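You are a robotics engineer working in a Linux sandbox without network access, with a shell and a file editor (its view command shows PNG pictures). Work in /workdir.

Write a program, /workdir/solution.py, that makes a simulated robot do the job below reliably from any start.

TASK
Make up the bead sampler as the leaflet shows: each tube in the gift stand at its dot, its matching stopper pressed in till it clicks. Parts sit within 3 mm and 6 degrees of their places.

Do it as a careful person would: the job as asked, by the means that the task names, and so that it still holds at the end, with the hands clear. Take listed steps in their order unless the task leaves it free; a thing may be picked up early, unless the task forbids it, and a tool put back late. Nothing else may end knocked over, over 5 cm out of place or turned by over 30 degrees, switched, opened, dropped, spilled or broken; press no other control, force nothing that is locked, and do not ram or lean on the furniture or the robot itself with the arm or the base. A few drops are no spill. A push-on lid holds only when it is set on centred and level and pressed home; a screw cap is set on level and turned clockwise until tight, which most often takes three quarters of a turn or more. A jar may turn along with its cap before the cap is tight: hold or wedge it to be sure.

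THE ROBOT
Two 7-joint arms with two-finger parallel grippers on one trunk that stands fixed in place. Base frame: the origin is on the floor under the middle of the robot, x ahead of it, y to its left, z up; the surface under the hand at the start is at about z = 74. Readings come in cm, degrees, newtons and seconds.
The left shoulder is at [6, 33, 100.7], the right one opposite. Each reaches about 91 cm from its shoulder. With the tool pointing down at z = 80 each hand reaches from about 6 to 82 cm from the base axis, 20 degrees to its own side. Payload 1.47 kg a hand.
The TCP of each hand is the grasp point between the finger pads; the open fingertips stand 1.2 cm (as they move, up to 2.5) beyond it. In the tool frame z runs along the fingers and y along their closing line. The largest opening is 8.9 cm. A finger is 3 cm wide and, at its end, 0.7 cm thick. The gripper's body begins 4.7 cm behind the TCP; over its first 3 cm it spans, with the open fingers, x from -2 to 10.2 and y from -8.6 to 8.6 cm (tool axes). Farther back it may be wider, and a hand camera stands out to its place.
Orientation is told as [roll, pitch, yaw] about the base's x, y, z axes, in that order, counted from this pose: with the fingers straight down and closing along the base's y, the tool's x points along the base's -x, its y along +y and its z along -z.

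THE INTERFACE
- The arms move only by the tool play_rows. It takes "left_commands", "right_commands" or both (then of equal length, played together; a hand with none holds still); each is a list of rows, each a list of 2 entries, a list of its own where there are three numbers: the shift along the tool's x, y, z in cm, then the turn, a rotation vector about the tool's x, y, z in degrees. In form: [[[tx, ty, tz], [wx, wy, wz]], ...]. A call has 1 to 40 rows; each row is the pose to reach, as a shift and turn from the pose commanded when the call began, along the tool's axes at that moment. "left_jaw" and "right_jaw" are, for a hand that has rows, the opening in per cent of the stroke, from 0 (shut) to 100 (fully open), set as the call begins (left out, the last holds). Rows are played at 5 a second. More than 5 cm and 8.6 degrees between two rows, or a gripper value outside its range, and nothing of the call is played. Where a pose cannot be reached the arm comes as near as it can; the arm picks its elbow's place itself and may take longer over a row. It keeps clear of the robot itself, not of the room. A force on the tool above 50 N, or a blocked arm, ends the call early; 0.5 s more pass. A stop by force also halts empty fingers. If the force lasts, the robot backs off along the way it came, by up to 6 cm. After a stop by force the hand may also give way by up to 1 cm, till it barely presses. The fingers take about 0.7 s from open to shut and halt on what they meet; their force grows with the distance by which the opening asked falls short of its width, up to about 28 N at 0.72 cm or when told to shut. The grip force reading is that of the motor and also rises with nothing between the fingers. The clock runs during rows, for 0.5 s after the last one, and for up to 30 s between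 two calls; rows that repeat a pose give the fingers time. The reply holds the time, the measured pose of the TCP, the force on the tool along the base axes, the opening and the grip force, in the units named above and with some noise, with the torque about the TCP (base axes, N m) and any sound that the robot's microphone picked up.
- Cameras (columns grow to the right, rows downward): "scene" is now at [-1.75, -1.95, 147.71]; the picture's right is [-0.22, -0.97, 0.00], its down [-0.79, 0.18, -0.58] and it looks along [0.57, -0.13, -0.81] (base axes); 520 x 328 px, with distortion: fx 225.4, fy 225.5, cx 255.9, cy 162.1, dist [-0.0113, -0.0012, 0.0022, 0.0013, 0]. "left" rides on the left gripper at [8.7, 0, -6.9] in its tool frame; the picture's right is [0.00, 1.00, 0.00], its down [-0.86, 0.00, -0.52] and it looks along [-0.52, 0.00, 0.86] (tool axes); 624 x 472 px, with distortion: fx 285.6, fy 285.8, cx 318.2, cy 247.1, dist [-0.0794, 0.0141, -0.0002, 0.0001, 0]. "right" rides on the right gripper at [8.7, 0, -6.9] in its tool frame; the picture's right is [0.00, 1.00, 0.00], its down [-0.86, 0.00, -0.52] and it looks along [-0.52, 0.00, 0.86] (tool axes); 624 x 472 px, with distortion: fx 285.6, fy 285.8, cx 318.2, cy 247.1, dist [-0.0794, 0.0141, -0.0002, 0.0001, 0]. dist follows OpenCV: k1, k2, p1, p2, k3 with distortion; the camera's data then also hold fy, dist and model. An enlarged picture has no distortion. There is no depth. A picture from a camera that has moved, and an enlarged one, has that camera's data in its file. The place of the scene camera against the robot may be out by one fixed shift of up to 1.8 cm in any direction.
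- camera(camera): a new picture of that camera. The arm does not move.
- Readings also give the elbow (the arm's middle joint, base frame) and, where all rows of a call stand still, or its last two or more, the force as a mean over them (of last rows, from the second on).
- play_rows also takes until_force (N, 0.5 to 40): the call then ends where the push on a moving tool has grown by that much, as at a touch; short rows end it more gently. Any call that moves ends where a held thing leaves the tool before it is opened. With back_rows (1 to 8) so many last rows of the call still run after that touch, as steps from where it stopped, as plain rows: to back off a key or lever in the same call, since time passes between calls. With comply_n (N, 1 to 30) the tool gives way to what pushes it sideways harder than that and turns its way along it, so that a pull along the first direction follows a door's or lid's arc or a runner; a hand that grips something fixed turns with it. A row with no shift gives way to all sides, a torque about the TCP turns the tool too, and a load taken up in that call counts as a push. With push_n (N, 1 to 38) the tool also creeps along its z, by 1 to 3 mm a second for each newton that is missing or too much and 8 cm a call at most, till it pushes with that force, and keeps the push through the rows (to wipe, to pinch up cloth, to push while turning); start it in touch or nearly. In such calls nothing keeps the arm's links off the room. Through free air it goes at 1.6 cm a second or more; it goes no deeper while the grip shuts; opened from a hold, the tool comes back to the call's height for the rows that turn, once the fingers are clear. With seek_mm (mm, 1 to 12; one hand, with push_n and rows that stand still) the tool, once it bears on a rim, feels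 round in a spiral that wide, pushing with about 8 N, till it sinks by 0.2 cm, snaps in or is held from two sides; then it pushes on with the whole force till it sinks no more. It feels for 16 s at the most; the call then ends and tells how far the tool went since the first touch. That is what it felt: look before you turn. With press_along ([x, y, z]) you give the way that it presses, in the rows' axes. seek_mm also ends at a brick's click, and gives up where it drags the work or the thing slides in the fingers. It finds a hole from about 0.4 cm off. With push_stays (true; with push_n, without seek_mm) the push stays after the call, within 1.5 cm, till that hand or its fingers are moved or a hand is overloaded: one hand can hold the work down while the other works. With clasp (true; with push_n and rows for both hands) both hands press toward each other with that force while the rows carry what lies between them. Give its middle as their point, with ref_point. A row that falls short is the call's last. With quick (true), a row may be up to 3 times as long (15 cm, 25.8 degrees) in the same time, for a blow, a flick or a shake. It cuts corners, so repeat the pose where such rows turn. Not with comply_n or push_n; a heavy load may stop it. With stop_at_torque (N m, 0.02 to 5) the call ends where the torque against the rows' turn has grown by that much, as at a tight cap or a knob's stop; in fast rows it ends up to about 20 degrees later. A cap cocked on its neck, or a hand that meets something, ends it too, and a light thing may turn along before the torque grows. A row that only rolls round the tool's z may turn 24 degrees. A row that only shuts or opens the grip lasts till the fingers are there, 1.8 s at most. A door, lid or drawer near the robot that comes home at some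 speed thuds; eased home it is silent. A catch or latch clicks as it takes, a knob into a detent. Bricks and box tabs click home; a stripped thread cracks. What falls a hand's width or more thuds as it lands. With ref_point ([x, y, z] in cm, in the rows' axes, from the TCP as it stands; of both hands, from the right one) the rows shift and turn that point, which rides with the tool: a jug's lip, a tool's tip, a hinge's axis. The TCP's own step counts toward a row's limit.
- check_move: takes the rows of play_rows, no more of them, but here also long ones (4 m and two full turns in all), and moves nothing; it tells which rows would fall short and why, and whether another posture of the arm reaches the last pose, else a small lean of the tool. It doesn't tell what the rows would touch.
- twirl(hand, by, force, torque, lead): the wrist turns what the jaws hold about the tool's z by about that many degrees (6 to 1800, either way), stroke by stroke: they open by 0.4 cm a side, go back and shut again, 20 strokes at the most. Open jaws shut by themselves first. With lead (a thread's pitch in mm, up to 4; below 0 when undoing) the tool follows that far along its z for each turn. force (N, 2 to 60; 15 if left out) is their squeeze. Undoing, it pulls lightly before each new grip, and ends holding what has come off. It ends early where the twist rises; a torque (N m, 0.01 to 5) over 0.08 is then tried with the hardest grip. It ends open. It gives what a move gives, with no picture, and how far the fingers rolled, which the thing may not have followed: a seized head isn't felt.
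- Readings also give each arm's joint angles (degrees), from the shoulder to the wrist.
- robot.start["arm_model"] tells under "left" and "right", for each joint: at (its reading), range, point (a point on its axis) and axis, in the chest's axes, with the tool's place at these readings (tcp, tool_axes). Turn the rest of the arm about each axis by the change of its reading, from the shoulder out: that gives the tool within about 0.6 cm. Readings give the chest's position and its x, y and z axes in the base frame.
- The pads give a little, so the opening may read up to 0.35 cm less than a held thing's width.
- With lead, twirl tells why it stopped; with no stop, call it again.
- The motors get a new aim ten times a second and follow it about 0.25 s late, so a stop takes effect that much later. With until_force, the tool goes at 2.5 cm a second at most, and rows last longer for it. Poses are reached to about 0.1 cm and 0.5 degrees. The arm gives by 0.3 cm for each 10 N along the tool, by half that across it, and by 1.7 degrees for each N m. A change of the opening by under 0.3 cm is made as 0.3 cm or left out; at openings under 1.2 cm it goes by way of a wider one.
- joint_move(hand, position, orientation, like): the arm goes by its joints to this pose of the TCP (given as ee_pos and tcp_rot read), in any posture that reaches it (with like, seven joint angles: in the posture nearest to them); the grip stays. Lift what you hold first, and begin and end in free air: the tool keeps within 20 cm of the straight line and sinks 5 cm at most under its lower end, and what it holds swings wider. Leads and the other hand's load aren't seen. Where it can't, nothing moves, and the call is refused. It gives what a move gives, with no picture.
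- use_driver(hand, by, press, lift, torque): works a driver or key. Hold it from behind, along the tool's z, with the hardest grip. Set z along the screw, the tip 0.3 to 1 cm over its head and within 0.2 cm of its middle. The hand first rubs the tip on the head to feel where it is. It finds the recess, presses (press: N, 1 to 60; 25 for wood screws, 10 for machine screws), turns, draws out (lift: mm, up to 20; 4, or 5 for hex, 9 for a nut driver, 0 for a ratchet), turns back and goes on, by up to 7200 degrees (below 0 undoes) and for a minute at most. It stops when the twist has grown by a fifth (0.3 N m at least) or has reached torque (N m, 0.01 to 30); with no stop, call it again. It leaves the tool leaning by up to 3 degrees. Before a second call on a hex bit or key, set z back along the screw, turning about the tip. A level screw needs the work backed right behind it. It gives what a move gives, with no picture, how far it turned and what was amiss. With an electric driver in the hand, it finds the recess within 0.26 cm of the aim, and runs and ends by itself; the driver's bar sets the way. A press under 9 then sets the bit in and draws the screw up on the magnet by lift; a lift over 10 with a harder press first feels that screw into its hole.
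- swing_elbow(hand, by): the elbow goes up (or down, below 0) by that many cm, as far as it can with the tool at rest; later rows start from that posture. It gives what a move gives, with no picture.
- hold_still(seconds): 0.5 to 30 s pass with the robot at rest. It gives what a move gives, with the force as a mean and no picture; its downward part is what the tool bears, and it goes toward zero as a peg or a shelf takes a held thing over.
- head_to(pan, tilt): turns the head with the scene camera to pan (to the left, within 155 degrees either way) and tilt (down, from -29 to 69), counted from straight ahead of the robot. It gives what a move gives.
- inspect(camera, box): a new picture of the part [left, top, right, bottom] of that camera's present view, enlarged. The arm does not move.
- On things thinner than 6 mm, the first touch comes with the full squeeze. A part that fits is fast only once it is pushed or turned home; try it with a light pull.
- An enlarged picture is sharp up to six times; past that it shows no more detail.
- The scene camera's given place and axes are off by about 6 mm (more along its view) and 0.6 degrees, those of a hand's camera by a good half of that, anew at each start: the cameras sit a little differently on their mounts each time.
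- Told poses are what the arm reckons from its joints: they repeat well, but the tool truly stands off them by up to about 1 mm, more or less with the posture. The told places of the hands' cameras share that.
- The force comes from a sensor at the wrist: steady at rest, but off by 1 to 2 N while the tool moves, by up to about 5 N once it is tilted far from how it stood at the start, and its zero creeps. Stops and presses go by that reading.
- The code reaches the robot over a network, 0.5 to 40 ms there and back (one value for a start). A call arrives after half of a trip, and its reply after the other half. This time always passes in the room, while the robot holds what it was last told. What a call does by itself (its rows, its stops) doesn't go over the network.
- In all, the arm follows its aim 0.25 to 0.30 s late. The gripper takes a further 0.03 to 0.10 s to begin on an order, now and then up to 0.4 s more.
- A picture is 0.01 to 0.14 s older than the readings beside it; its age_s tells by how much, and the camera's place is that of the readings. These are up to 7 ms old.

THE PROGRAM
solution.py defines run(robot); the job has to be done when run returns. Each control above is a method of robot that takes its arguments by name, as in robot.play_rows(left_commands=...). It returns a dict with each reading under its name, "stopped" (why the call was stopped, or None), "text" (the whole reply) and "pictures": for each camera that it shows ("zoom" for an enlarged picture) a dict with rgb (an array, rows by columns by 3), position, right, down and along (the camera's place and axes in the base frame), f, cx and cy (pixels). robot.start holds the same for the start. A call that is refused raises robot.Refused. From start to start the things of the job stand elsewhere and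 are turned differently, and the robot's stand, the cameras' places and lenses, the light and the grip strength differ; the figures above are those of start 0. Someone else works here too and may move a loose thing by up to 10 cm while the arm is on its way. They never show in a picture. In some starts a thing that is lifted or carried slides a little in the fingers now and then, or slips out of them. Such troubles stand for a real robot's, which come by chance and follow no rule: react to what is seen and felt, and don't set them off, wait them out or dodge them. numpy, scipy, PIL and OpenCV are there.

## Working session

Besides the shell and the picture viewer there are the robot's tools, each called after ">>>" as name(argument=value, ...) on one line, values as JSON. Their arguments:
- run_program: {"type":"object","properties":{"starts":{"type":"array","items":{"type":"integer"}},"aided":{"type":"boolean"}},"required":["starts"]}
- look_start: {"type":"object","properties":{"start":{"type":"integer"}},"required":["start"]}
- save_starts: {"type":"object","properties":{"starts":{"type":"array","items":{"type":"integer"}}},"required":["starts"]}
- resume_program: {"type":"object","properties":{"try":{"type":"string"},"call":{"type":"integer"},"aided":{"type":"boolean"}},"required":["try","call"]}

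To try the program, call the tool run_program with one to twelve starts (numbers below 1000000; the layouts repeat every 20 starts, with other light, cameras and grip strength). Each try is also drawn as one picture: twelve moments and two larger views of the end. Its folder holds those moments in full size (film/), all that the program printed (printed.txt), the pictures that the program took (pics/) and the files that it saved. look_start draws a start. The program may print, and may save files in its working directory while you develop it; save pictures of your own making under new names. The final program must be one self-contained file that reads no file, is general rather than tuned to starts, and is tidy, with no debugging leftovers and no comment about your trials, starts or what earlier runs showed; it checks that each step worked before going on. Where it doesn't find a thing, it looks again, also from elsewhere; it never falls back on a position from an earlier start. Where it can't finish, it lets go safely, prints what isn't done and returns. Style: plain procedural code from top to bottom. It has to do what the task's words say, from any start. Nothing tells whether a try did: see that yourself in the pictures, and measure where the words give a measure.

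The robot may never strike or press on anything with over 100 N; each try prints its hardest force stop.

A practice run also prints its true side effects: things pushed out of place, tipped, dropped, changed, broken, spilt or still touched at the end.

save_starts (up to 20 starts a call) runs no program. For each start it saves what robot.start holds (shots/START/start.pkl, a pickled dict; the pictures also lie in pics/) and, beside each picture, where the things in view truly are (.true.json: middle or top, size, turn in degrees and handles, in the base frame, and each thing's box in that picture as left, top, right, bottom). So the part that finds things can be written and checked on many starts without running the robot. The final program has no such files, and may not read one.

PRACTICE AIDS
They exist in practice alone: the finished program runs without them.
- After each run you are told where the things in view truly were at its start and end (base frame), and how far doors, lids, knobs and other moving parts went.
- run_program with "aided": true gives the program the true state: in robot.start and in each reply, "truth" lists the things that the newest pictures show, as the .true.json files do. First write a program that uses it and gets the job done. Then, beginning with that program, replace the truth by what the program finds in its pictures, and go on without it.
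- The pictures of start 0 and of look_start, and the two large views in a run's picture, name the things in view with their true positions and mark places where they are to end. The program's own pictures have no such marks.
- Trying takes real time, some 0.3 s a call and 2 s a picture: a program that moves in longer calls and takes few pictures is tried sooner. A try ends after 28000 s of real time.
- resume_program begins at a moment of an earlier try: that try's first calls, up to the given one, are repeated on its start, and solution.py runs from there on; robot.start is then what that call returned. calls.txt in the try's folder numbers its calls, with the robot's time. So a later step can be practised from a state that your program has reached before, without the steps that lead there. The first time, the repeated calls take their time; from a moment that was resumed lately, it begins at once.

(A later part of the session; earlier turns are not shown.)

```bash
cd /workdir; sed -n 420,960p solution.py
```

```text
    return values[:len(flat)].reshape(*pixels.shape[:-1], *image.shape[2:])


def pixels_per_cm(view, point):
    return view["f"] / max(3.0, (point - view["position"]) @ view["axes"][2])


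def blurred(image, sigma):
    return cv2.GaussianBlur(np.asarray(image, np.float32), (0, 0), max(0.3, min(sigma, 12.0)))


def hsv_of(view):
    """Hue, saturation and brightness, with the board's felt as white."""
    if "hsv" not in view:
        balanced = blurred(view["rgb"], 0.8) / state["white"][view["camera"]]
        view["hsv"] = cv2.split(cv2.cvtColor(balanced, cv2.COLOR_RGB2HSV))
    return view["hsv"]


def ramp(values, low, high):
    return ((values - low) / (high - low)).clip(0, 1)


def softened(maps, sigma):
    """The sharp map of a set of maps, blurred by about that many pixels; also the blur's level."""
    level = int(round(np.log2(max(sigma, 0.5))))
    if level not in maps:
        maps[level] = blurred(maps["sharp"], 2.0 ** level)
    return maps[level], level


def colour_map(view, kind, colour, sigma=0.5):
    """From 0 to 1: how well each pixel fits the beads, or the stopper, of this colour."""
    if view.get("tint of") != (kind, colour):
        hue, saturation, value = hsv_of(view)
        low, high, faint, dark = HUES[kind][colour]
        past = (hue - (low + high) / 2 + 180) % 360 - 180
        view["tint of"] = kind, colour
        view["tints"] = {"sharp": ramp((high - low) / 2 - abs(past), -3, 3) * ramp(saturation, faint, faint + 0.14)
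                         * ramp(value, dark, dark + 0.12) * view["free"]}
    return softened(view["tints"], sigma)[0]


def edge_map(view, sigma):
    """Edge strength as a vector at twice the edge's angle, so that light and dark sides count alike."""
    if "edges" not in view:
        image = np.log(blurred(view["rgb"], 1.1) + 25)
        du, dv = (cv2.Sobel(image, cv2.CV_32F, *order, scale=1 / 8) for order in ((1, 0), (0, 1)))
        uu, vv, uv = (du * du).mean(2), (dv * dv).mean(2), (du * dv).mean(2)
        view["edges"] = {"sharp": np.dstack([uu - vv, 2 * uv]) * (4.0 / (uu + vv + 2e-4) ** 0.7)[..., None]}
    return softened(view["edges"], sigma)


def edge_fit(view, points, tangents, blur):
    """How strongly the picture has edges at these outline points, running along these tangents."""
    pixels = project(view, points)
    along = project(view, points + 0.05 * tangents) - pixels
    du, dv = along[..., 0], along[..., 1]
    image, level = edge_map(view, blur * pixels_per_cm(view, points.reshape(-1, 3)[0]))
    edges = sample(image, pixels) * 1.3 ** max(level, 0)
    return (edges[..., 0] * (dv * dv - du * du) - edges[..., 1] * 2 * du * dv) / (du * du + dv * dv + 1e-6)


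def search(score, guess, spread, blur=0.2, rounds=12, count=400):
    """Finds the best values near the guess by ever narrower sampling; score(tries, blur) rates each row."""
    dice = np.random.default_rng(1)
    best, shape = np.array(guess, float), np.diag(np.array(spread, float))
    for step in range(rounds):
        tries = best + dice.standard_normal((count * (3 if step == 0 else 1), len(best))) @ shape.T
        tries[0] = best
        values = score(tries, blur * (0.015 / blur) ** min(1.0, step / (rounds - 4)))
        order = np.argsort(-values)
        best = tries[order[0]]
        near = tries[order[:count // 14]] - best
        shape = np.linalg.cholesky(0.75 * near.T @ near / len(near) + 0.1 * shape @ shape.T + 1e-10 * np.eye(len(best)))
    return best, values[order[0]]


# ---------------------------------------------------------------- the board, the leaflet and the stand

def placed(poses, points):
    """Points of a thing's own frame in the base frame, for one or many poses (x, y, yaw)."""
    poses, points = np.asarray(poses, float)[..., None, :], np.asarray(points, float)
    cos, sin = np.cos(np.radians(poses[..., 2])), np.sin(np.radians(poses[..., 2]))
    x, y, z = np.atleast_2d(points).T
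    result = np.stack([poses[..., 0] + cos * x - sin * y, poses[..., 1] + sin * x + cos * y, z + 0 * cos], -1)
    return result[..., 0, :] if points.ndim == 1 else result


def frame_points(half_x, half_y, z):
    """Points round a rectangle."""
    xs, ys = np.linspace(-1, 1, 12)[1:-1], np.linspace(-1, 1, 22)[1:-1]
    return np.array([(x * half_x, side * half_y, z) for x in xs for side in (-1, 1)]
                    + [(side * half_x, y * half_y, z) for y in ys for side in (-1, 1)])


def greyness(view):
    """Higher on felt and paper than on wood."""
    if "grey" not in view:
        rgb = blurred(view["rgb"], 1.0) + 10
        view["grey"] = np.log(rgb[..., 2] / rgb[..., 0])
    return view["grey"]


def darkness(view):
    """Higher on the stand than on the felt."""
    if "dark" not in view:
        view["dark"] = ramp(blurred(view["rgb"][..., 1], 0.8) / state["white"][view["camera"]][1], 0.6, 0.35)
    return view["dark"]


def contrast(views, image_of, poses, inner, outer, most):
    """How much the image is higher at a thing's inner points than at the outer ones paired with them."""
    total = 0.0
    for view in views:
        pixels = [project(view, placed(poses, points)) for points in (inner, outer)]
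        both = sample(view["free"], pixels[0]) * sample(view["free"], pixels[1])
        step = sample(image_of(view), pixels[0]) - sample(image_of(view), pixels[1])
        total = total + (both * step.clip(-most, most)).mean(-1) / most
    return total / len(views)


def find_board(views, guess, spread):
    """The board's pose from the rim of its felt, and how clearly that shows."""
    def score(poses, blur):
        band = 0.25 + blur
        inner = frame_points(*(np.array(BOARD_HALF) - 0.5 - band), BOARD_Z)
        outer = frame_points(*(np.array(BOARD_HALF) - 0.5 + band), BOARD_Z)
        return contrast(views, greyness, poses, inner, outer, 0.15)
    return search(score, guess, spread, blur=max(spread[:2]) / 2, count=600)


def find_leaflet(view, board):
    """The pose of the middle of the leaflet's front foot, in the frame of the board as the same view shows that."""
    def score(poses, blur):
        band = 0.7 + blur
        sides = [(rise, side) for rise in np.linspace(2, 9, 8) for side in (-1, 1)]
        foot = np.linspace(-19, 19, 16)
        inner = [(LEAFLET_SLOPE * band, y, TABLE_Z + band) for y in foot]
        inner += [(LEAFLET_SLOPE * rise, side * (LEAFLET_HALF - band), TABLE_Z + rise) for rise, side in sides]
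        outer = [(-min(band, 1.2), y, TABLE_Z) for y in foot]
        outer += [(LEAFLET_SLOPE * rise, side * (LEAFLET_HALF + band), TABLE_Z + rise) for rise, side in sides]
        return contrast([view], greyness, poses, inner, outer, 0.25)
    pose, _ = search(score, (*placed(board, (20.0, 0, 0))[:2], board[2]), (2.5, 9.0, 5.0), blur=2.0, count=600)
    return np.r_[own_place(board, pose), pose[2] - board[2]]


def take_white(views, board):
    """Notes the colour of the felt as this camera sees it."""
    felt = placed(board, box_points((-13, 13), (-32, 32), (BOARD_Z, BOARD_Z), 1.5))
    colours = []
    for view in views:
        pixels = project(view, felt)
        colours.append(sample(blurred(view["rgb"], 2.0), pixels)[sample(view["free"], pixels) > 0.99])
    colours = np.vstack(colours)
    colours = colours[(colours.max(1) < 250) & (colours[:, 1] > 0.7 * np.median(colours[:, 1]))]
    if len(colours) < 30:
        raise Trouble("the board is not in view")
    state["white"][views[0]["camera"]] = (np.median(colours / colours[:, 1:2], axis=0)
                                          * np.median(colours[:, 1])).astype(np.float32)


def stand_marks():
    """The centres and radii of the five dots and the five holes."""
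    return (np.array([(DOT_X, y, DOT_Z) for y in ROW] + [(HOLE_X, y, STAND_Z) for y in ROW]),
            np.repeat([DOT_RADIUS, HOLE_RADIUS], len(ROW)))


def holders():
    return placed(state["board"], [(*holder, HOLDER_Z) for holder in HOLDERS])


def dot_of(colour):
    return placed(state["stand"], (DOT_X, ROW[state["order"].index(colour)], DOT_Z))


def circle(count):
    """Points and tangents of the level unit circle."""
    angles = np.linspace(0, 2 * np.pi, count, endpoint=False)
    points = np.stack([np.cos(angles), np.sin(angles), 0 * angles], -1)
    return points, np.cross(UP, points)


def fit_stand(views, guess, spread=(0.3, 0.3, 1.0)):
    """The stand's pose from the outlines of its dots and holes, and how many of these fit."""
    centres, radii = stand_marks()
    ring, tangents = circle(20)
    points = (centres[:, None] + radii[:, None, None] * ring).reshape(-1, 3)
    tangents = np.tile(tangents, (len(radii), 1))

    def fits(poses, blur):
        outline, along = placed(poses, points), placed(poses * (0, 0, 1), tangents)
        return np.array([edge_fit(view, outline, along, blur) for view in views])

    pose, _ = search(lambda poses, blur: fits(poses, blur).mean((0, 2)), guess, spread,
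                     blur=max(0.1, spread[0] / 2), count=250)
    marks = fits(pose, 0.02).reshape(len(views), len(radii), -1)
    return pose, int((np.percentile(marks, 35, axis=2).max(0) > EDGE_SEEN).sum())


def find_stand(views):
    """Searches the board for the dark stand, and reads the order of its dots."""
    def score(poses, blur):
        band = 0.8 + blur
        inner, outer = frame_points(3.0, 10.5, DOT_Z), frame_points(4.2 + band, 11.8 + band, DOT_Z)
        on_board = (abs(own_place(state["board"], poses)) < np.array(BOARD_HALF) - (1.5, 8.0)).all(-1)
        return contrast(views, darkness, poses, inner, outer, 1.0) - 2.0 * ~on_board

    rough, _ = max(search(score, state["stand"], (2.5, 2.5, 8.0), blur=1.0, count=300),
                   search(score, state["board"], (7.0, 10.0, 30.0), blur=2.0, count=700), key=lambda found: found[1])
    options = []
    for half_turn in (0, 180):
        pose, marks = fit_stand(views, rough + (0, 0, half_turn), (0.8, 0.6, 2.5))
        dots = placed(pose, stand_marks()[0][:len(ROW)])
        tints = np.array([sum(sample(colour_map(view, "stopper", colour), project(view, dots)) for view in views)
                          for colour in COLOURS])
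        order = [COLOURS[k] for k in tints.argmax(0)]
        if len(set(order)) == len(COLOURS) and marks >= 4:
            options.append((marks, pose, order))
    if not options:
        raise Trouble("the gift stand is not to be seen")
    _, state["stand"], state["order"] = max(options, key=lambda option: option[0])


def calibrate(hand, views):
    """Finds how the hand's camera sits on its mount, from views of the stand at several headings."""
    centres, radii = stand_marks()
    ring, tangents = circle(32)
    sightings = []
    for view in views:
        rough, _ = fit_stand([view], state["stand"], (0.6, 0.6, 1.5))
        for centre, radius in zip(centres, radii):
            sight = turn("z", -rough[2]) @ (view["position"] - placed(rough, centre))
            if centre[2] < STAND_Z and sight[0] > 0.15 * sight[2]:
                continue
            outline = placed(rough, centre) + radius * ring

            def fits(shifts, blur):
                return edge_fit(view, outline + shifts[..., None, :] @ np.eye(2, 3), tangents, blur)

            shift, _ = search(lambda shifts, blur: fits(shifts, blur).mean(-1), (0, 0), (0.08, 0.08),
                              blur=0.05, rounds=7, count=90)
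            if np.percentile(fits(shift, 0.02), 20) > EDGE_SEEN:
                sightings.append((view, centre, project(view, placed(rough, centre) + (*shift, 0))))

    def misfit(values):
        errors = [values[:3] / 0.5, values[3:6] / 0.5, values[9:] / 0.08]
        for view, centre, pixel in sightings:
            position, axes = mount_corrected(*view["told"], values[:6])
            point = placed(values[6:9], centre) + values[9] * UP
            seen = project({**view, "position": position, "axes": axes}, point)
            errors.append((seen - pixel) / pixels_per_cm(view, point) / 0.02)
        return np.concatenate(errors)

    result = least_squares(misfit, np.r_[np.zeros(6), state["stand"], 0.0], loss="soft_l1")
    if len(sightings) < 12 or np.median(abs(result.fun[7:])) > 2.0:
        raise Trouble(f"the {hand} camera could not be checked against the stand")
    state["mount"][hand], state["stand"] = result.x[:6], result.x[6:9]


# ---------------------------------------------------------------- the parts in the pictures

def crosses(eye, points, body, shrink, reach):
    """Whether the sight lines to the points, taken reach times as far, meet a body round the z axis."""
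    way = points - eye
    ends = [(z - eye[..., 2]) / (way[..., 2] + 1e-9) for z in (body[0] + shrink, body[1] - shrink)]
    enter, leave = np.minimum(*ends), np.maximum(*ends).clip(None, reach)
    nearest = (-eye[..., 0] * way[..., 0] / (way[..., 0] ** 2 + way[..., 1] ** 2 + 1e-9)).clip(enter, leave)
    return (enter < leave) & (np.hypot(eye[..., 0] + nearest * way[..., 0], nearest * way[..., 1]) < body[2] - shrink)


def own_frames(view, centres, axes):
    """Per pose, axes with z along the part and x towards the camera, and the camera's place in them."""
    to_eye = view["position"] - centres
    sideways = np.cross(axes, to_eye + 1e-6)
    sideways /= np.linalg.norm(sideways, axis=-1, keepdims=True)
    frames = np.stack([np.cross(sideways, axes), sideways, axes], 1)
    return frames, np.einsum("nij,nj->ni", frames, to_eye)[:, None]


def wall_lines(eye, wall, count):
    """Points on the two lines that bound a cylinder as it is seen from the eye."""
    low, high, radius = wall
    cos = (radius / eye[..., 0]).clip(0, 1)
    side, z = np.repeat([1, -1], count), np.tile(np.linspace(low, high, 2 * count + 1)[1::2], 2)
    return np.stack(np.broadcast_arrays(radius * cos, side * radius * np.sqrt(1 - cos ** 2), z), -1)


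def hidden_below(point):
    """The height up to which a part at that point is hidden in the stand or in a holder."""
    if distance_across(point, placed(state["stand"], stand_marks()[0][len(ROW):])) < 1.5:
        return STAND_Z
    return HOLDER_Z if distance_across(point, holders()) < 1.5 else 0.0


def outline_fit(view, part, centres, axes, blur, doubt=4):
    """Per pose, how well the picture's edges follow the part's rims and walls.

    With more doubt, a pose gains more from each further stretch of outline that it explains."""
    frames, eye = own_frames(view, centres, axes)
    ring, around = circle(28)
    pieces = []
    for height, radius, *slopes in RIMS[part["kind"]]:
        points = np.tile(radius * ring + height * UP, (len(centres), 1, 1))
        facing = [((eye - points) * (np.cos(slope) * ring + np.sin(slope) * UP)).sum(-1) > 0
                  for slope in np.radians(slopes)]
        pieces.append((points, around + 0 * points, facing[0] | facing[1]))
    for wall in WALLS[part["kind"]]:
        points = wall_lines(eye, wall, int(2 + 1.5 * (wall[1] - wall[0])))
        pieces.append((points, UP + 0 * points, points[..., 1] != 0))
    points, tangents, shown = (np.concatenate(column, 1) for column in zip(*pieces))
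    for body in BODIES[part["kind"]]:
        shown &= ~crosses(eye, points, body, 0.07, 1.0)
    if part["kind"] == "tube":
        shown &= (points[..., 2] > COLLAR[0] - 1.0) | ~crosses(eye, points, COLLAR, -0.12, 1.0)
    points = centres[:, None] + points @ frames
    weights = shown * (points[..., 2] > hidden_below(centres[0])) * sample(view["free"], project(view, points))
    edges = np.tanh(edge_fit(view, points, tangents @ frames, blur) / 0.35)
    return (weights * edges).sum(1) / (weights.sum(1) + doubt)


def colour_fit(view, part, centres, axes, blur):
    """Per pose, how much more of the colour lies within the part's coloured body than round it."""
    frames, eye = own_frames(view, centres, axes)
    tints = colour_map(view, part["kind"], part["colour"], min(blur, 0.2) * pixels_per_cm(view, centres[0]))
    ring, _ = circle(10)
    means = []
    for margin in (-0.12 - min(blur, 0.3) / 2, 0.2 + blur):
        bodies = [(low - margin, high + margin, radius + margin) for low, high, radius in BODIES[part["kind"]]]
        points = [wall_lines(eye, body, int(1 + body[1] - body[0])) for body in bodies]
        points += [np.tile(body[2] * ring + z * UP, (len(centres), 1, 1)) for body in bodies for z in body[:2]]
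        points = np.concatenate(points, 1)
        in_room = centres[:, None] + points @ frames
        pixels = project(view, in_room)
        weights = (in_room[..., 2] > hidden_below(centres[0])) * sample(view["free"], pixels)
        for body in bodies if margin > 0 else ():
            weights *= ~crosses(eye, points, body, 0.03, 9.0)
        means.append((weights * sample(tints, pixels)).sum(1) / (weights.sum(1) + 1))
    return means[0] - means[1]


def ends_of(part):
    return [part["centre"] + end * HALF[part["kind"]] * part["axis"] for end in (-1, 1)]


def hidden_share(eye, part):
    """How much of the part lies behind other things, as seen from the eye."""
    rows, steps = prisms((part["kind"], part["colour"])), np.linspace(1.2, 12.0, 22)[:, None]
    points = [point for point in np.linspace(*ends_of(part), 4) if point[2] > hidden_below(point) + 0.5]
    shares = [ramp(prism_distance(point + steps * unit(eye - point), rows), 0.8, -0.4) for point in points]
    return np.mean(shares or [1.0])


def showing(views, part):
    """The four steepest views among those that have the freest sight of the part."""
    views = [view for view in views if sample(view["free"], project(view, part["centre"][None]))[0] > 0.99]
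    shares = [hidden_share(view["position"], part) for view in views]
    views = [view for view, share in zip(views, shares) if share < min(shares) + 0.3]
    return sorted(views, key=lambda view: unit(part["centre"] - view["position"])[2])[:4]


def direction(azimuth, elevation):
    azimuth, elevation = np.radians(azimuth), np.radians(elevation)
    return np.stack([np.cos(azimuth) * np.cos(elevation), np.sin(azimuth) * np.cos(elevation), np.sin(elevation)], -1)


def refit(views, part, shift, rise=0.05, swing=3.0, tilt=None):
    """The part at the pose that fits the views best, about that far from its present one.

    Its "outline" and "tint" tell how well its edges and its colour fit there."""
    axis = part["axis"]
    guess = np.r_[part["centre"], np.degrees([np.arctan2(axis[1], axis[0]), np.arcsin(axis[2].clip(-1, 1))])]
    lying = abs(axis[2]) < 0.995
    tilt = tilt or min(swing, 12 / HALF[part["kind"]])
    spread = np.array([shift, shift, rise, swing * lying, tilt * lying]) + 1e-3

    def fits(tries, blur):
        pose = tries[:, :3], direction(tries[:, 3], tries[:, 4])
        return [sum(fit(view, part, *pose, blur) for view in views) / len(views) for fit in (outline_fit, colour_fit)]

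    def score(tries, blur):
        outline, tint = fits(tries, blur)
        return outline + (0.5 + 2 * blur) * tint - 0.004 * (((tries - guess) / spread) ** 2)[:, [2, 4]].sum(1)

    count = 200 if swing * lying > 20 else 100
    best, _ = search(score, guess, spread, blur=max(0.12, shift / 2), rounds=10, count=count)
    outline, tint = fits(best[None], 0.04)
    return {**part, "centre": best[:3], "axis": direction(*best[3:]) if lying else axis,
            "outline": outline[0], "tint": tint[0]}


def lowest_point(kind, rise):
    """How far below its centre a part reaches when its axis rises by that sine."""
    return max(radius * np.sqrt(max(0.0, 1 - rise ** 2)) - height * rise for height, radius, *_ in RIMS[kind])


def leaflet_distance(points):
    own, height = own_place(state["leaflet"], own_place(state["board"], points)), points[:, 2] - TABLE_Z
    return np.max([LEAFLET_SLOPE * height - own[:, 0], abs(own[:, 1]) - LEAFLET_HALF, height - LEAFLET_HEIGHT], 0)


def plausibility(part):
    """1 for a pose at which the part can rest; less where it would be sunk into something, or afloat."""
    centre = part["centre"][None]
    sunk = floor_under(centre)[0] + lowest_point(part["kind"], part["axis"][2]) - centre[0, 2]
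    beside = min(prism_distance(centre, np.array(fixtures())), leaflet_distance(centre)[0])
    support = prism_distance(np.array(ends_of(part)), prisms((part["kind"], part["colour"])))
    return ramp(sunk, 1.4, 0.4) * ramp(beside, -0.5, 0.0) * max(ramp(sunk, -2.0, -1.0), ramp(support, 2.5, 1.5))


def merit(part):
    """How sure the sighting of a part is: about 1 for a clear one."""
    seen = max(0.0, part["outline"] - 0.2) * max(0.0, part["tint"]) ** 0.5
    return seen * plausibility(part) / CLEAR_SIGHTING[part["kind"]]


def likelihood(part):
    """The merit, with a little more for a part that stands upright."""
    return merit(part) + 0.08 * (part["axis"][2] == 1)


def own_place(pose, points):
    """The x and y of points in a thing's own frame."""
    return (points[..., :2] - pose[:2]) @ turn("z", pose[2])[:2, :2]


def floor_under(points):
    """The height of the board or the table under the points."""
    return np.where((abs(own_place(state["board"], points)) < BOARD_HALF).all(-1), BOARD_Z, TABLE_Z)


def end_for_end(part):
    """The part the other way round, with its coloured body at the same place."""
    low, high, _ = BODIES[part["kind"]][0]
    return {**part, "centre": part["centre"] + (low + high) * part["axis"], "axis": -part["axis"]}


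def levels_near(point):
    """The heights of all that a part near the point may rest on, the lowest first."""
    tops = {row[6] for row in fixtures() if prism_distance(point[None] * (1, 1, 0), np.array([row])) < 0.8}
    return [float(floor_under(point))] + sorted(tops)


def body_middle(views, kind, colour, near):
    """The middle of the largest body of this colour on which the views agree, over that point."""
    across = np.arange(-3.2, 3.3, 0.4)
    grid = np.stack(np.meshgrid(near[0] + across, near[1] + across, np.arange(TABLE_Z, MOUTH_Z + 3, 0.4)), -1)
    inside = np.prod([0.1 + sample(colour_map(view, kind, colour, 2.0), project(view, grid)) for view in views], 0)
    return grid.reshape(-1, 3)[gaussian_filter(inside, 2.0, mode="constant").argmax()]


def resting_fits(views, part, shift):
    """Fits of a part that stands or lies on something level near its centre."""
    kind, near = part["kind"], part["centre"]
    postures = [UP, direction(0.0, 0.0), direction(180.0, 0.0)]
    if kind == "stopper":
        postures = [UP] + [direction(azimuth, 10.0) for azimuth in (0.0, 120.0, 240.0)]
    for level, axis in itertools.product(levels_near(near), postures):
        lying = axis[2] < 0.9
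        centre = np.r_[near[:2], level + (WIDTH[kind] / 2 if lying else HALF[kind])]
        yield refit(views, {**part, "centre": centre, "axis": axis}, shift + (lying and kind == "tube"), 0.6, 50.0)


def perched_fits(views, part):
    """Fits of a part that may lean any way, at any height over its centre."""
    middle = body_middle(views, part["kind"], part["colour"], part["centre"])
    low, high, _ = BODIES[part["kind"]][0]
    for elevation, azimuth in itertools.product((60.0, 5.0), (0.0, 120.0, 240.0)):
        axis = direction(azimuth, elevation)
        yield refit(views, {**part, "centre": middle - (low + high) / 2 * axis, "axis": axis}, 0.5, 0.6, 45.0, 18.0)


def either_way(views, part):
    """The likelier of a fitted part and the same part turned end for end."""
    if part["kind"] == "tube" and part["axis"][2] > 0.5:
        return part
    return max(part, refit(views, end_for_end(part), 0.3, 0.4, 10.0), key=likelihood)


def identify(views, part, shift, enough):
    """The likeliest fit of a part near its centre, whatever its posture; a fit that is good enough ends the search."""
    fits = []
    for fit in itertools.chain(resting_fits(views, part, shift), perched_fits(views, part)):
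        fits.append(either_way(views, fit) if merit(fit) > 0.25 else fit)
        if likelihood(fits[-1]) > enough:
            break
    return max(fits, key=likelihood)


def turned_every_way(views, part):
    """The likeliest fit of a part whose place is known better than its axis."""
    axes = [direction(azimuth, elevation) for azimuth in range(0, 360, 45) for elevation in (-55, -15, 20, 55)]
    return max(part, *(refit(views, {**part, "axis": axis}, 0.3, 0.3, 20.0, 15.0) for axis in axes), key=likelihood)


def spots(views, kind, colour):
    """Points over the table at which the views agree on a patch of this colour, the likeliest first."""
    grid = placed(state["board"], box_points(*TABLE_SPAN, (0, 0), 0.6)[::2])
    grid[:, 2] = floor_under(grid)
    grid = grid[leaflet_distance(grid) > 0.7]
    over_stand = grid[(abs(own_place(state["stand"], grid)) < (5.0, 13.0)).all(1)]
    grid = np.vstack([grid + 1.2 * UP, grid + 3.8 * UP] + [over_stand + height * UP for height in (6.4, 8.8)])
    pixels = [project(view, grid) for view in views]
    seen = 0.6 + sum(sample(view["free"], at) for view, at in zip(views, pixels))
    tints = [sample(colour_map(view, kind, colour, 4.0) - colour_map(view, kind, colour, 16.0), at) / seen
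             for view, at in zip(views, pixels)]
    found = []
    while len(found) < 7 and sum(tints).max() > 0.06:
        best = sum(tints).argmax()
        found.append(grid[best])
        for view, at, tint in zip(views, pixels, tints):
            tint[np.linalg.norm(at - at[best], axis=1) < 2.0 * pixels_per_cm(view, grid[best])] = 0
    return found


def body_line(part):
    """Points along the axis of a part's coloured body."""
    return part["centre"] + np.linspace(*BODIES[part["kind"]][0][:2], 5)[:, None] * part["axis"]


def search_views(views, kind, colour, ruled_out=()):
    """The best sighting of a part in wide views, away from the things that look like it; or None."""
    others = [dot_of(colour), *ruled_out, *(holders() - 0.5 * UP if kind == "stopper" else ())]
    for key, part in state["parts"].items():
        others += list(body_line(part)) if key[1] == colour and key[0] != kind else []

    def is_new(points):
        return np.linalg.norm(np.atleast_2d(points)[:, None] - others, axis=-1).min() > 1.6

    best = None
    for spot in filter(is_new, spots(views, kind, colour)):
        probe = {"kind": kind, "colour": colour, "centre": spot, "axis": UP}
        if showing(views, probe):
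            part = identify(showing(views, probe), probe, 0.6, 0.7)
            if is_new(body_line(part)) and merit(part) > (merit(best) if best else 0.25):
                best = part
                if merit(best) > 0.7:
                    break
    return best
```

```bash
cd /workdir; sed -n 960,1440p solution.py
```

```text
def distance_across(points, others):
    """The least level distance between two sets of points."""
    return np.linalg.norm((np.atleast_2d(points)[:, None] - np.array(others))[..., :2], axis=-1).min()


def seen_end_on(part, hold):
    """Whether a held tube points at the hand's camera, so that its collar hides much of it."""
    return part["kind"] == "tube" and 27 < hold[2] < 62


def fit_hold(view, part, hold):
    """The part as it is seen between the fingers, where it may have slid down or swung about the closing line."""
    view = {**view, "free": np.ones_like(view["free"]), "tint of": None}
    position, axes = view["tool"]
    grip, down = GRIP_AT[part["kind"]], -axes.T @ UP
    pivot = np.array([hold[0], 0.0, hold[1]]) + grip * held_axis(hold[2])
    ways, spread = np.array([down, np.cross(down, (0, 1, 0)), (0, 1, 0)]), np.array([0.4, 0.1, 0.12, 3.0])
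    doubt = 200 if seen_end_on(part, hold) else 4

    def pose(tries):
        along = held_axis(hold[2] + tries[:, 3])
        return position + (pivot + tries[:, :3] @ ways - grip * along) @ axes.T, along @ axes.T

    def score(tries, blur):
        outline, tint = outline_fit(view, part, *pose(tries), blur, doubt), colour_fit(view, part, *pose(tries), blur)
        return (1 + doubt / 100) * outline + (0.1 + 2 * blur) * tint - 0.004 * ((tries / spread) ** 2).sum(1)

    best, _ = search(score, np.zeros(4), spread, blur=0.12, count=250)
    centres, along = pose(best[None])
    outline, tint = (fit(view, part, centres, along, 0.04)[0] for fit in (outline_fit, colour_fit))
    return {**part, "centre": centres[0], "axis": along[0], "outline": outline, "tint": tint}


def held_axis(angle):
    return np.stack([np.sin(np.radians(angle)), 0 * angle, -np.cos(np.radians(angle))], -1)


def fit_hole(view, guess):
    """The middle of the stand's hole near the guess, or None."""
    ring, tangents = circle(40)

    def fits(shifts, blur):
        return edge_fit(view, guess + HOLE_RADIUS * ring + shifts[..., None, :] @ np.eye(2, 3), tangents, blur)

    shift, _ = search(lambda shifts, blur: np.tanh(fits(shifts, blur) / 0.35).mean(-1), (0, 0), (0.25, 0.25),
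                      blur=0.12, rounds=9, count=120)
    middle, red = guess + (*shift, 0), blurred(view["rgb"][..., 0], 1.0)
    inside, outside = (np.median(sample(red, project(view, middle + radius * ring)))
                       for radius in (HOLE_RADIUS - 0.2, HOLE_RADIUS + 0.2))
    if np.percentile(fits(shift, 0.02), 35) > EDGE_SEEN and inside < 0.8 * outside and np.linalg.norm(shift) < 0.8:
        return middle
    return None


# ---------------------------------------------------------------- planning

def box_points(xs, ys, zs, pitch):
    sides = [np.linspace(a, b, int(abs(b - a) / pitch) + 2) for a, b in (xs, ys, zs)]
    return np.stack(np.meshgrid(*sides), -1).reshape(-1, 3)


def hand_points(gap):
    """Points on the fingers, and on the rest of the hand and wrist, in the tool frame."""
    inner = gap / 2
    pad = np.vstack([box_points((-1.5, 1.5), (inner, inner + 0.7), (-1.5, 2.5), 0.75),
                     box_points((-0.8, 0.8), (inner + 1.35, inner + 1.35), (-1.5, 1.6), 0.8)])
    rest = [box_points((-1.3, 1.3), (inner + out, inner + out), (back, back), 0.9)
            for out, back in ((0.7, -1.6), (1.7, -1.8), (2.8, -2.8), (4.0, -3.5), (5.2, -4.2))]
    rest += [box_points((-2.1, 2.1), (0, 5.3), (-4.7, -4.7), 1.1),
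             box_points((3.0, 6.3), (0, 1.6), (-4.9, -4.9), 1.2),
             box_points((-3.0, 3.0), (0, 5.3), (-12, -8), 2.0),
             box_points((-5.7, -5.7), (0, 1.5), (-12.5, -8.4), 1.5),
             box_points((7.3, 9.5), (0, 1.5), (-7.4, -6.2), 1.2),
             box_points((11.0, 11.0), (0, 1.5), (-10, -8.2), 1.5),
             box_points((-5.0, 5.0), (0, 5.0), (-30, -17), 5.0)]
    return [np.vstack([half, half * (1, -1, 1)]) for half in (pad - retreat(gap - 1.3) * UP, np.vstack(rest))]


def fixtures():
    """The holders and the stand, as rows of x, y, yaw, half length, half width, rounding, top."""
    stand = state["stand"]
    rows = [(*holder[:2], state["board"][2], 2.0, 2.0, 0, HOLDER_Z) for holder in holders()]
    return rows + [(*stand, 3.9, 11.5, 0, DOT_Z), (*placed(stand, (HOLE_X, 0, 0))[:2], stand[2], 2.0, 11.5, 0, STAND_Z)]


def prisms(without):
    """All that stands on the table but for one part, as such rows."""
    rows = fixtures()
    for key, part in state["parts"].items():
        if key != without:
            half, radius, axis = HALF[part["kind"]], WIDTH[part["kind"]] / 2, part["axis"]
            level = np.hypot(axis[0], axis[1])
            rows.append((*part["centre"][:2], np.degrees(np.arctan2(axis[1], axis[0])), half * level, 0, radius,
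                         part["centre"][2] + half * abs(axis[2]) + radius * level))
    return np.array(rows)


def prism_distance(points, rows):
    """The least distance from the points to these things; below zero for a point inside one."""
    offset = points[:, None, :2] - rows[:, :2]
    cos, sin = np.cos(np.radians(rows[:, 2])), np.sin(np.radians(rows[:, 2]))
    along = abs(offset[..., 0] * cos + offset[..., 1] * sin) - rows[:, 3]
    across = abs(offset[..., 1] * cos - offset[..., 0] * sin) - rows[:, 4]
    beside = np.hypot(along.clip(0), across.clip(0)) + np.maximum(along, across).clip(None, 0) - rows[:, 5]
    above = points[:, None, 2] - rows[:, 6]
    return (np.hypot(beside.clip(0), above.clip(0)) + np.maximum(beside, above).clip(None, 0)).min()


def clearance(pose, points, rows):
    """How far the hand stays from all things; the fingertips may come closer to the table, the wall needs more."""
    axes = tool_axes(*pose[1:])
    fingers, rest = (pose[0] + cloud @ axes.T for cloud in points)
    every = np.vstack([fingers, rest])
    floors = np.array([(*state["board"], *BOARD_HALF, 0, BOARD_Z), (0, 0, 0, 500, 500, 0, TABLE_Z)])
    wall = WALL_ASIDE + every[:, 1].min() - state["board"][1]
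    return min(prism_distance(every, rows), 6 * prism_distance(fingers, floors), prism_distance(rest, floors) - 0.3,
               leaflet_distance(every).min() - 1.0, wall / 6, wall - 1.25)


def arm_posture(hand, pose):
    """The arm's stretch, the angles of its three wrist joints and its elbow's place at a pose, with the elbow up."""
    axes = tool_axes(*pose[1:])
    flange = pose[0] - FLANGE_BACK * axes[:, 2] - shoulder(hand)
    wrist = flange
    for _ in range(3):
        stretch = np.linalg.norm(wrist)
        cos = np.clip((stretch ** 2 + FOREARM ** 2 - UPPER_ARM ** 2) / (2 * stretch * FOREARM), -1, 1)
        azimuth, dip = np.degrees([np.arctan2(wrist[1], wrist[0]), np.arcsin(wrist[2] / stretch) - np.arccos(cos)])
        forearm, under = direction(azimuth + np.zeros(2), dip - FOREARM_KINK - np.array([0, 90])) @ axes
        wrist = flange - WRIST_OFFSET * axes[:, :2] @ unit(forearm[:2])
    roll = np.arccos(np.clip(under[2] / np.hypot(*forearm[:2]), -1, 1))
    joints = np.degrees([roll, np.arccos(forearm[2]), abs(np.arctan2(forearm[1], forearm[0]))])
    return np.linalg.norm(wrist), *joints, shoulder(hand) + wrist - FOREARM * direction(azimuth, dip)


def strain(hand, pose):
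    """0 for an easy pose, more towards the limits of the arm and towards a straight wrist; None if beyond."""
    stretch, roll, bend, twist, elbow = arm_posture(hand, pose)
    wound, room = abs(SIDE[hand] * (pose[1] - bearing(hand, pose[0])) - 180), elbow_room(elbow)
    if not 15 < stretch < 63.3 or roll > 105 or not 14 < bend < 125 or twist > 160 or wound > 170 or room < 4:
        return None
    excesses = (stretch - 59) / 4, (twist - 130) / 30, (22 - bend) / 8, (roll - 75) / 30, (7 - room) / 4
    return sum(max(0.0, excess) for excess in excesses)


def alike(pose, other):
    return int(np.linalg.norm(pose[0] - other[0]) < 2.5 and np.hypot(pose[1] - other[1], pose[2] - other[2]) < 25)


def failures(pose):
    return sum(alike(pose, failed) for failed in state["failed"])


def pose_cost(hand, pose, points, rows, least_room=0.25):
    """What speaks against working at this pose; None if it will not do."""
    strains = [strain(hand, pose), strain(hand, raised(pose, max(0.0, CLEAR_Z + 6 - pose[0][2])))]
    room = -1 if None in strains else clearance(pose, points, rows)
    if room < least_room:
        return None
    return max(strains) + 4 * max(0.0, 1.1 - room) + 12 * max(0.0, 0.25 - room) + failures(pose)


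def headings(hand, step=15):
    return SIDE[hand] * np.arange(-30.0, 331.0, step)


def held_as(pose, centre, axis):
    """A part's place in the hand: its centre's x and z, and its axis's angle from the tool's -z to its x."""
    axes = tool_axes(*pose[1:])
    inside, along = axes.T @ (centre - pose[0]), axes.T @ axis
    return np.array([inside[0], inside[2], np.degrees(np.arctan2(along[0], -along[2]))])


def lean_for(hold, tip):
    return (hold[2] - tip + 180) % 360 - 180


def pose_for(hold, centre, heading, tip=0.0):
    """The tool pose that puts a held part's centre there, its axis tipped that far from upright."""
    lean = lean_for(hold, tip)
    return centre - tool_axes(heading, lean) @ (hold[0], 0.0, hold[1]), heading, lean


def can_turn(hold, tip=0.0):
    """Whether the hand can lean far enough to bring a part so held to that tip from upright."""
    return LEANS[0] - 2 < lean_for(hold, tip) < LEANS[-1] + 2


def open_gap(span):
    return span + 1.3


def grip_point(part):
    return part["centre"] + GRIP_AT[part["kind"]] * part["axis"]


def eye_at(hand, pose):
    return pose[0] + tool_axes(*pose[1:]) @ state["lens"][hand][0]


def grasps(hand, part, lean):
    """The clear grasps of a part at one lean, as (cost, pose), the best first."""
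    kind, axis = part["kind"], part["axis"]
    options = headings(hand)
    if abs(axis[2]) < 0.995:
        options = np.degrees(np.arctan2(axis[1], axis[0])) + np.arange(-540.0, 541.0, 180.0)
    points, rows = hand_points(open_gap(WIDTH[kind])), prisms((kind, part["colour"]))
    found = []
    for heading in options:
        for across, depth, extra in PAD_SPOTS[kind]:
            pose = grip_point(part) - tool_axes(heading, lean) @ (across, 0.0, depth), heading, lean
            if strain(hand, pose) is None:
                break
            cost = pose_cost(hand, pose, points, rows)
            if cost is not None:
                hidden = 2 * hidden_share(eye_at(hand, pose), part)
                found.append((cost + extra + hidden + abs(SIDE[hand] * heading - 80) / 600, pose))
                if cost < 0.3:
                    break
    return sorted(found, key=lambda option: option[0])


def placings(hand, part, hold, centre, tip=0.0):
    """The clear poses that put a held part at the centre, as (cost, pose), the best first."""
    points, rows = hand_points(WIDTH[part["kind"]] + 0.9), prisms((part["kind"], part["colour"]))
    if part["kind"] == "stopper":
        rows = rows[(np.linalg.norm(rows[:, :2] - centre[:2], axis=1) > 0.6) | (rows[:, 6] < MOUTH_Z - 1)]
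    found = []
    for heading in headings(hand):
        pose = pose_for(hold, centre, heading, tip)
        cost = pose_cost(hand, pose, points, rows)
        if cost is not None:
            found.append((cost + abs(SIDE[hand] * heading - 90) / 300, pose))
    return sorted(found, key=lambda option: option[0])


def seat_of(part):
    """Where the part's centre has to end."""
    return placed(state["stand"], (HOLE_X, ROW[state["order"].index(part["colour"])], SEAT_Z[part["kind"]]))


def is_on_a_tube(part):
    return part["kind"] == "stopper" and part["centre"][2] > MOUTH_Z - 1.3


def hang_of(part):
    """How far a load may reach below the TCP; a stopper that is taken from a tube may bring that along."""
    if not part:
        return 0.0
    return 10.5 if is_on_a_tube(part) else 7.5 if part["kind"] == "tube" else 4.0


def nearer_hand(point):
    return "left" if point[1] > state["board"][1] else "right"


def first_that_works(plans, part):
    """The cheapest (cost, hand, grasp, placing) whose whole way the robot can follow.

    Plans that resemble one which it can't follow move down the list."""
    for _ in range(min(30, len(plans))):
        (_, hand, grasp, placing), *plans = sorted(plans, key=lambda plan: plan[0])
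        take_turn(hand)
        if can_follow(hand, route(hand, tool_pose(hand), grasp) + route(hand, grasp, placing, hang_of(part))):
            return hand, grasp, placing
        plans = [(cost + 0.4 * (plan[0] == hand) * (alike(plan[1], grasp) + alike(plan[2], placing)), *plan)
                 for cost, *plan in plans]
    return None


def plan_to_seat(part):
    """A hand, a grasp and a placing that bring the part straight to its seat, or None."""
    plans = []
    for lean in sorted(LEANS, key=abs):
        for hand in SIDE:
            extra = abs(lean) / 12 + (hand != nearer_hand(part["centre"]))
            if plans and extra > min(plan[0] for plan in plans) + 1.5:
                continue
            for grasp_cost, grasp in grasps(hand, part, lean)[:3]:
                hold = held_as(grasp, part["centre"], part["axis"])
                if can_turn(hold):
                    for cost, placing in placings(hand, part, hold, seat_of(part))[:8]:
                        plans.append((extra + grasp_cost + cost + abs(hold[2]) / 12 + seen_end_on(part, hold)
                                      + abs(placing[1] - grasp[1]) / 300, hand, grasp, placing))
    return first_that_works(plans, part)


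def free_places(hand):
    """Spots spread over the board with room all round, those in front of the stand on this hand's side first."""
    grid = placed(state["board"], box_points((-10.5, 10.5), (-29, 29), (BOARD_Z, BOARD_Z), 3.0)[::2])
    rows, handy = prisms(None), placed(state["board"], (-6.0, SIDE[hand] * 15.0, BOARD_Z))
    room = np.array([min(6.0, prism_distance(spot[None], rows)) for spot in grid])
    found = []
    for k in np.argsort(np.linalg.norm(grid - handy, axis=1) - 6 * room):
        if room[k] > 3.0 and all(distance_across(grid[k], [spot]) > 4.5 for spot in found + state["blocked"][-4:]):
            found.append(grid[k])
    return found[:12]


def can_be_stood_up(part, spot, axis):
    """Whether a part that comes to lie at the spot, along that axis, can be taken so as to turn it upright."""
    laid = {**part, "centre": spot + WIDTH[part["kind"]] / 2 * UP, "axis": unit(axis * (1, 1, 0))}
    return any(can_turn(held_as(grasp, laid["centre"], laid["axis"])) and cost < 2.0
               for hand in SIDE for cost, grasp in grasps(hand, laid, -30.0))


def set_downs(hand, part, hold, tips):
    """Clear poses that set a held part down on the board at one of these tips, as (cost, pose), the best first."""
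    found = []
    for spot, tip in itertools.product(free_places(hand), [tip for tip in tips if can_turn(hold, tip)]):
        for drop in (0.0, 0.25, 0.5, 1.0):
            centre = spot + (lowest_point(part["kind"], np.cos(np.radians(tip))) + drop) * UP
            options = placings(hand, part, hold, centre, tip)
            for cost, pose in options[:10]:
                awkward = tip % 180 and not can_be_stood_up(part, spot, tool_axes(*pose[1:]) @ held_axis(hold[2]))
                found.append((cost + 3 * drop + abs(pose[2]) / 40 + 3 * bool(awkward), pose))
            if options:
                break
        if sum(cost < 3 for cost, _ in found) >= 6:
            break
    return sorted(found, key=lambda option: option[0])


def plan_to_turn(part):
    """A hand, a grasp and a placing that leave the part handier: stood up or else laid down; or None."""
    for tips in [(TOPPLING, -TOPPLING), (180.0,)] if part["axis"][2] < -0.7 else [(0.0,), (90.0, -90.0)]:
        for hand in sorted(SIDE, key=lambda hand: hand != nearer_hand(part["centre"])):
            options = [(cost + abs(lean) / 40, grasp) for lean in LEANS for cost, grasp in grasps(hand, part, lean)[:2]]
            plans = []
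            for grasp_cost, grasp in sorted(options, key=lambda option: option[0]):
                hold = held_as(grasp, part["centre"], part["axis"])
                if len(plans) < 12:
                    plans += [(grasp_cost + cost, hand, grasp, placing)
                              for cost, placing in set_downs(hand, part, hold, tips)[:3]]
            plan = first_that_works(plans, part)
            if plan:
                return plan
    return None


def span_of(part, heading):
    """The part's width along the closing line of a hand at that heading."""
    rise = part["axis"] @ direction(heading + 90.0, 0.0)
    return lowest_point(part["kind"], rise) + lowest_point(part["kind"], -rise)


def odd_grasps(hand, part):
    """Grasps of a part anywhere on its body and on the pads, as (cost, pose), the best first.

    In the last of them the fingers brush the things beside the part."""
    kind, axis = part["kind"], part["axis"]
    rows, found = prisms((kind, part["colour"])), []
    along = np.degrees(np.arctan2(axis[1], axis[0]))
    for turned, skew in itertools.product(range(-450, 451, 90), (0, -10, 10) if kind == "tube" else (0, -30, 30)):
        heading = along + turned + skew
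        span = span_of(part, heading)
        points = hand_points(open_gap(span))
        places = (0.0, -2.4, 2.4) if kind == "tube" and turned % 180 == 0 else (0.0,)
        for place, lean, across in itertools.product(places, LEANS[1::2], (0.0, 0.6, -0.6, 1.1, -1.1, 1.3, -1.3)):
            point = part["centre"] + place * axis
            pose = point - tool_axes(heading, lean) @ (across, 0.0, 2.1 - retreat(span)), heading, lean
            cost = pose_cost(hand, pose, points, rows, least_room=-0.25)
            if cost is not None:
                found.append((cost + across ** 2 + abs(lean) / 20 + 1.5 * (skew != 0), pose))
    return sorted(found, key=lambda option: option[0])


def plan_to_shift(part):
    """A hand, a grasp and a placing that take a part out of a corner to a free spot, just as it lies; or None."""
    rows, plans = prisms((part["kind"], part["colour"])), []
    for hand in SIDE:
        centres = np.array(free_places(hand)) + (lowest_point(part["kind"], part["axis"][2]) + 0.1) * UP
        for grasp_cost, grasp in odd_grasps(hand, part)[:12]:
            points = hand_points(open_gap(span_of(part, grasp[1])))
            for rank, centre in enumerate(centres):
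                placing = grasp[0] + centre - part["centre"], *grasp[1:]
                cost = pose_cost(hand, placing, points, rows)
                room = prism_distance(np.array(ends_of({**part, "centre": centre})), rows)
                if cost is not None and room > 2.0:
                    plans.append((grasp_cost + cost + rank / 4, hand, grasp, placing))
    return first_that_works(plans, part)


def best_plan(part, patient):
    """The most direct plan whose poses have not failed twice, else the one that has failed least, with its planner.

    With patience, a part is stood up first, rather than seated by a hand that leans far."""
    plans = []
    for planner in (plan_to_seat, plan_to_turn, plan_to_shift):
        plan = planner(part)
        if plan:
            _, grasp, placing = plan
            leaning = planner is plan_to_seat and abs(placing[2]) > SEATING_LEAN[part["kind"]]
            plans.append((max(failures(grasp), failures(placing), 2 * (leaning and patient)), planner, *plan))
            if plans[-1][0] < 2:
                break
    if not plans:
        raise Trouble("no hand has a clear way to it")
    return min(plans, key=lambda plan: plan[0])[1:]


# ---------------------------------------------------------------- finding things

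def viewpoint(hand, target, height, heading, aside=0.0):
    """A clear pose, at about that heading, from which the hand's camera sees the target."""
    points, rows = hand_points(STROKE), prisms(None)
    inward = np.r_[unit((shoulder(hand) - target)[:2]), 0.3]
    for back in range(0, 40, 2):
        for lean in (0.0, 10.0, 20.0, 30.0):
            for turned in sorted(headings(hand), key=lambda option: abs(option - heading))[:9]:
                position = np.r_[target[:2], height] + back * inward + turn("z", turned) @ (-2.0, aside, 0.0)
                effort = strain(hand, (position, turned, lean))
                if effort is not None and effort < 0.8 and clearance((position, turned, lean), points, rows) > 1.0:
                    return position, turned, lean
    raise Trouble(f"the {hand} hand has no place to look from")


def look_over(hand, looks):
    """Wide views from high over the hand's half of the table."""
    views = []
    for ahead, aside, heading in looks:
        target = placed(state["board"], (ahead, SIDE[hand] * aside, 0))
        travel(hand, viewpoint(hand, target, 101.0, SIDE[hand] * heading), gap=STROKE)
        views.append(look(hand))
    return views


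def find_workplace():
    """Finds the board and the leaflet with the head's camera."""
    for pan, tilt in ((None, None), (0, 55), (-20, 55), (20, 55), (0, 45)):
        if pan is not None:
            call("head_to", pan=pan, tilt=tilt)
        view = look("scene")
        board, clearness = find_board([view], (55.0, 0.0, 0.0), (9.0, 9.0, 6.0))
        if clearness > 0.25:
            state["board"] = state["stand"] = board
            state["leaflet"] = find_leaflet(view, board)
            return
    raise Trouble("the board is not to be seen")


def survey(hand):
    """Looks over the hand's half of the board and round the stand, and checks its camera on the way."""
    views = look_over(hand, SURVEY)
    take_white(views, state["board"])
    find_stand(views)
    position = np.r_[state["stand"][:2], 94.0]
    for _ in range(25):
        effort = strain(hand, (position, SIDE[hand] * 90.0, 0.0))
        if effort is None or effort > 0.5:
            position[:2] += unit((shoulder(hand) - position)[:2])
    for heading in (170.0, 90.0, 10.0):
        travel(hand, (position, SIDE[hand] * heading, 0.0))
        views.append(look(hand))
    calibrate(hand, views[-3:])
    for view in views:
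        view["position"], view["axes"] = mount_corrected(*view["told"], state["mount"][hand])
    return views


def find_everything():
    """Finds the board, the stand and the parts; it looks again where that fails."""
    for last in (False, False, True):
        try:
            for hand in SIDE:
                attempt(park, hand)
            find_workplace()
            views = survey("left") + survey("right")
            break
        except Trouble as trouble:
            if last:
                raise
            print(f"Looking again: {trouble}.")
    state["board"], _ = find_board(views, state["board"], (1.5, 1.5, 1.0))
    for kind in ("stopper", "tube"):
        for colour in COLOURS:
            note(kind, colour, search_views(views, kind, colour))


def note(kind, colour, part):
```

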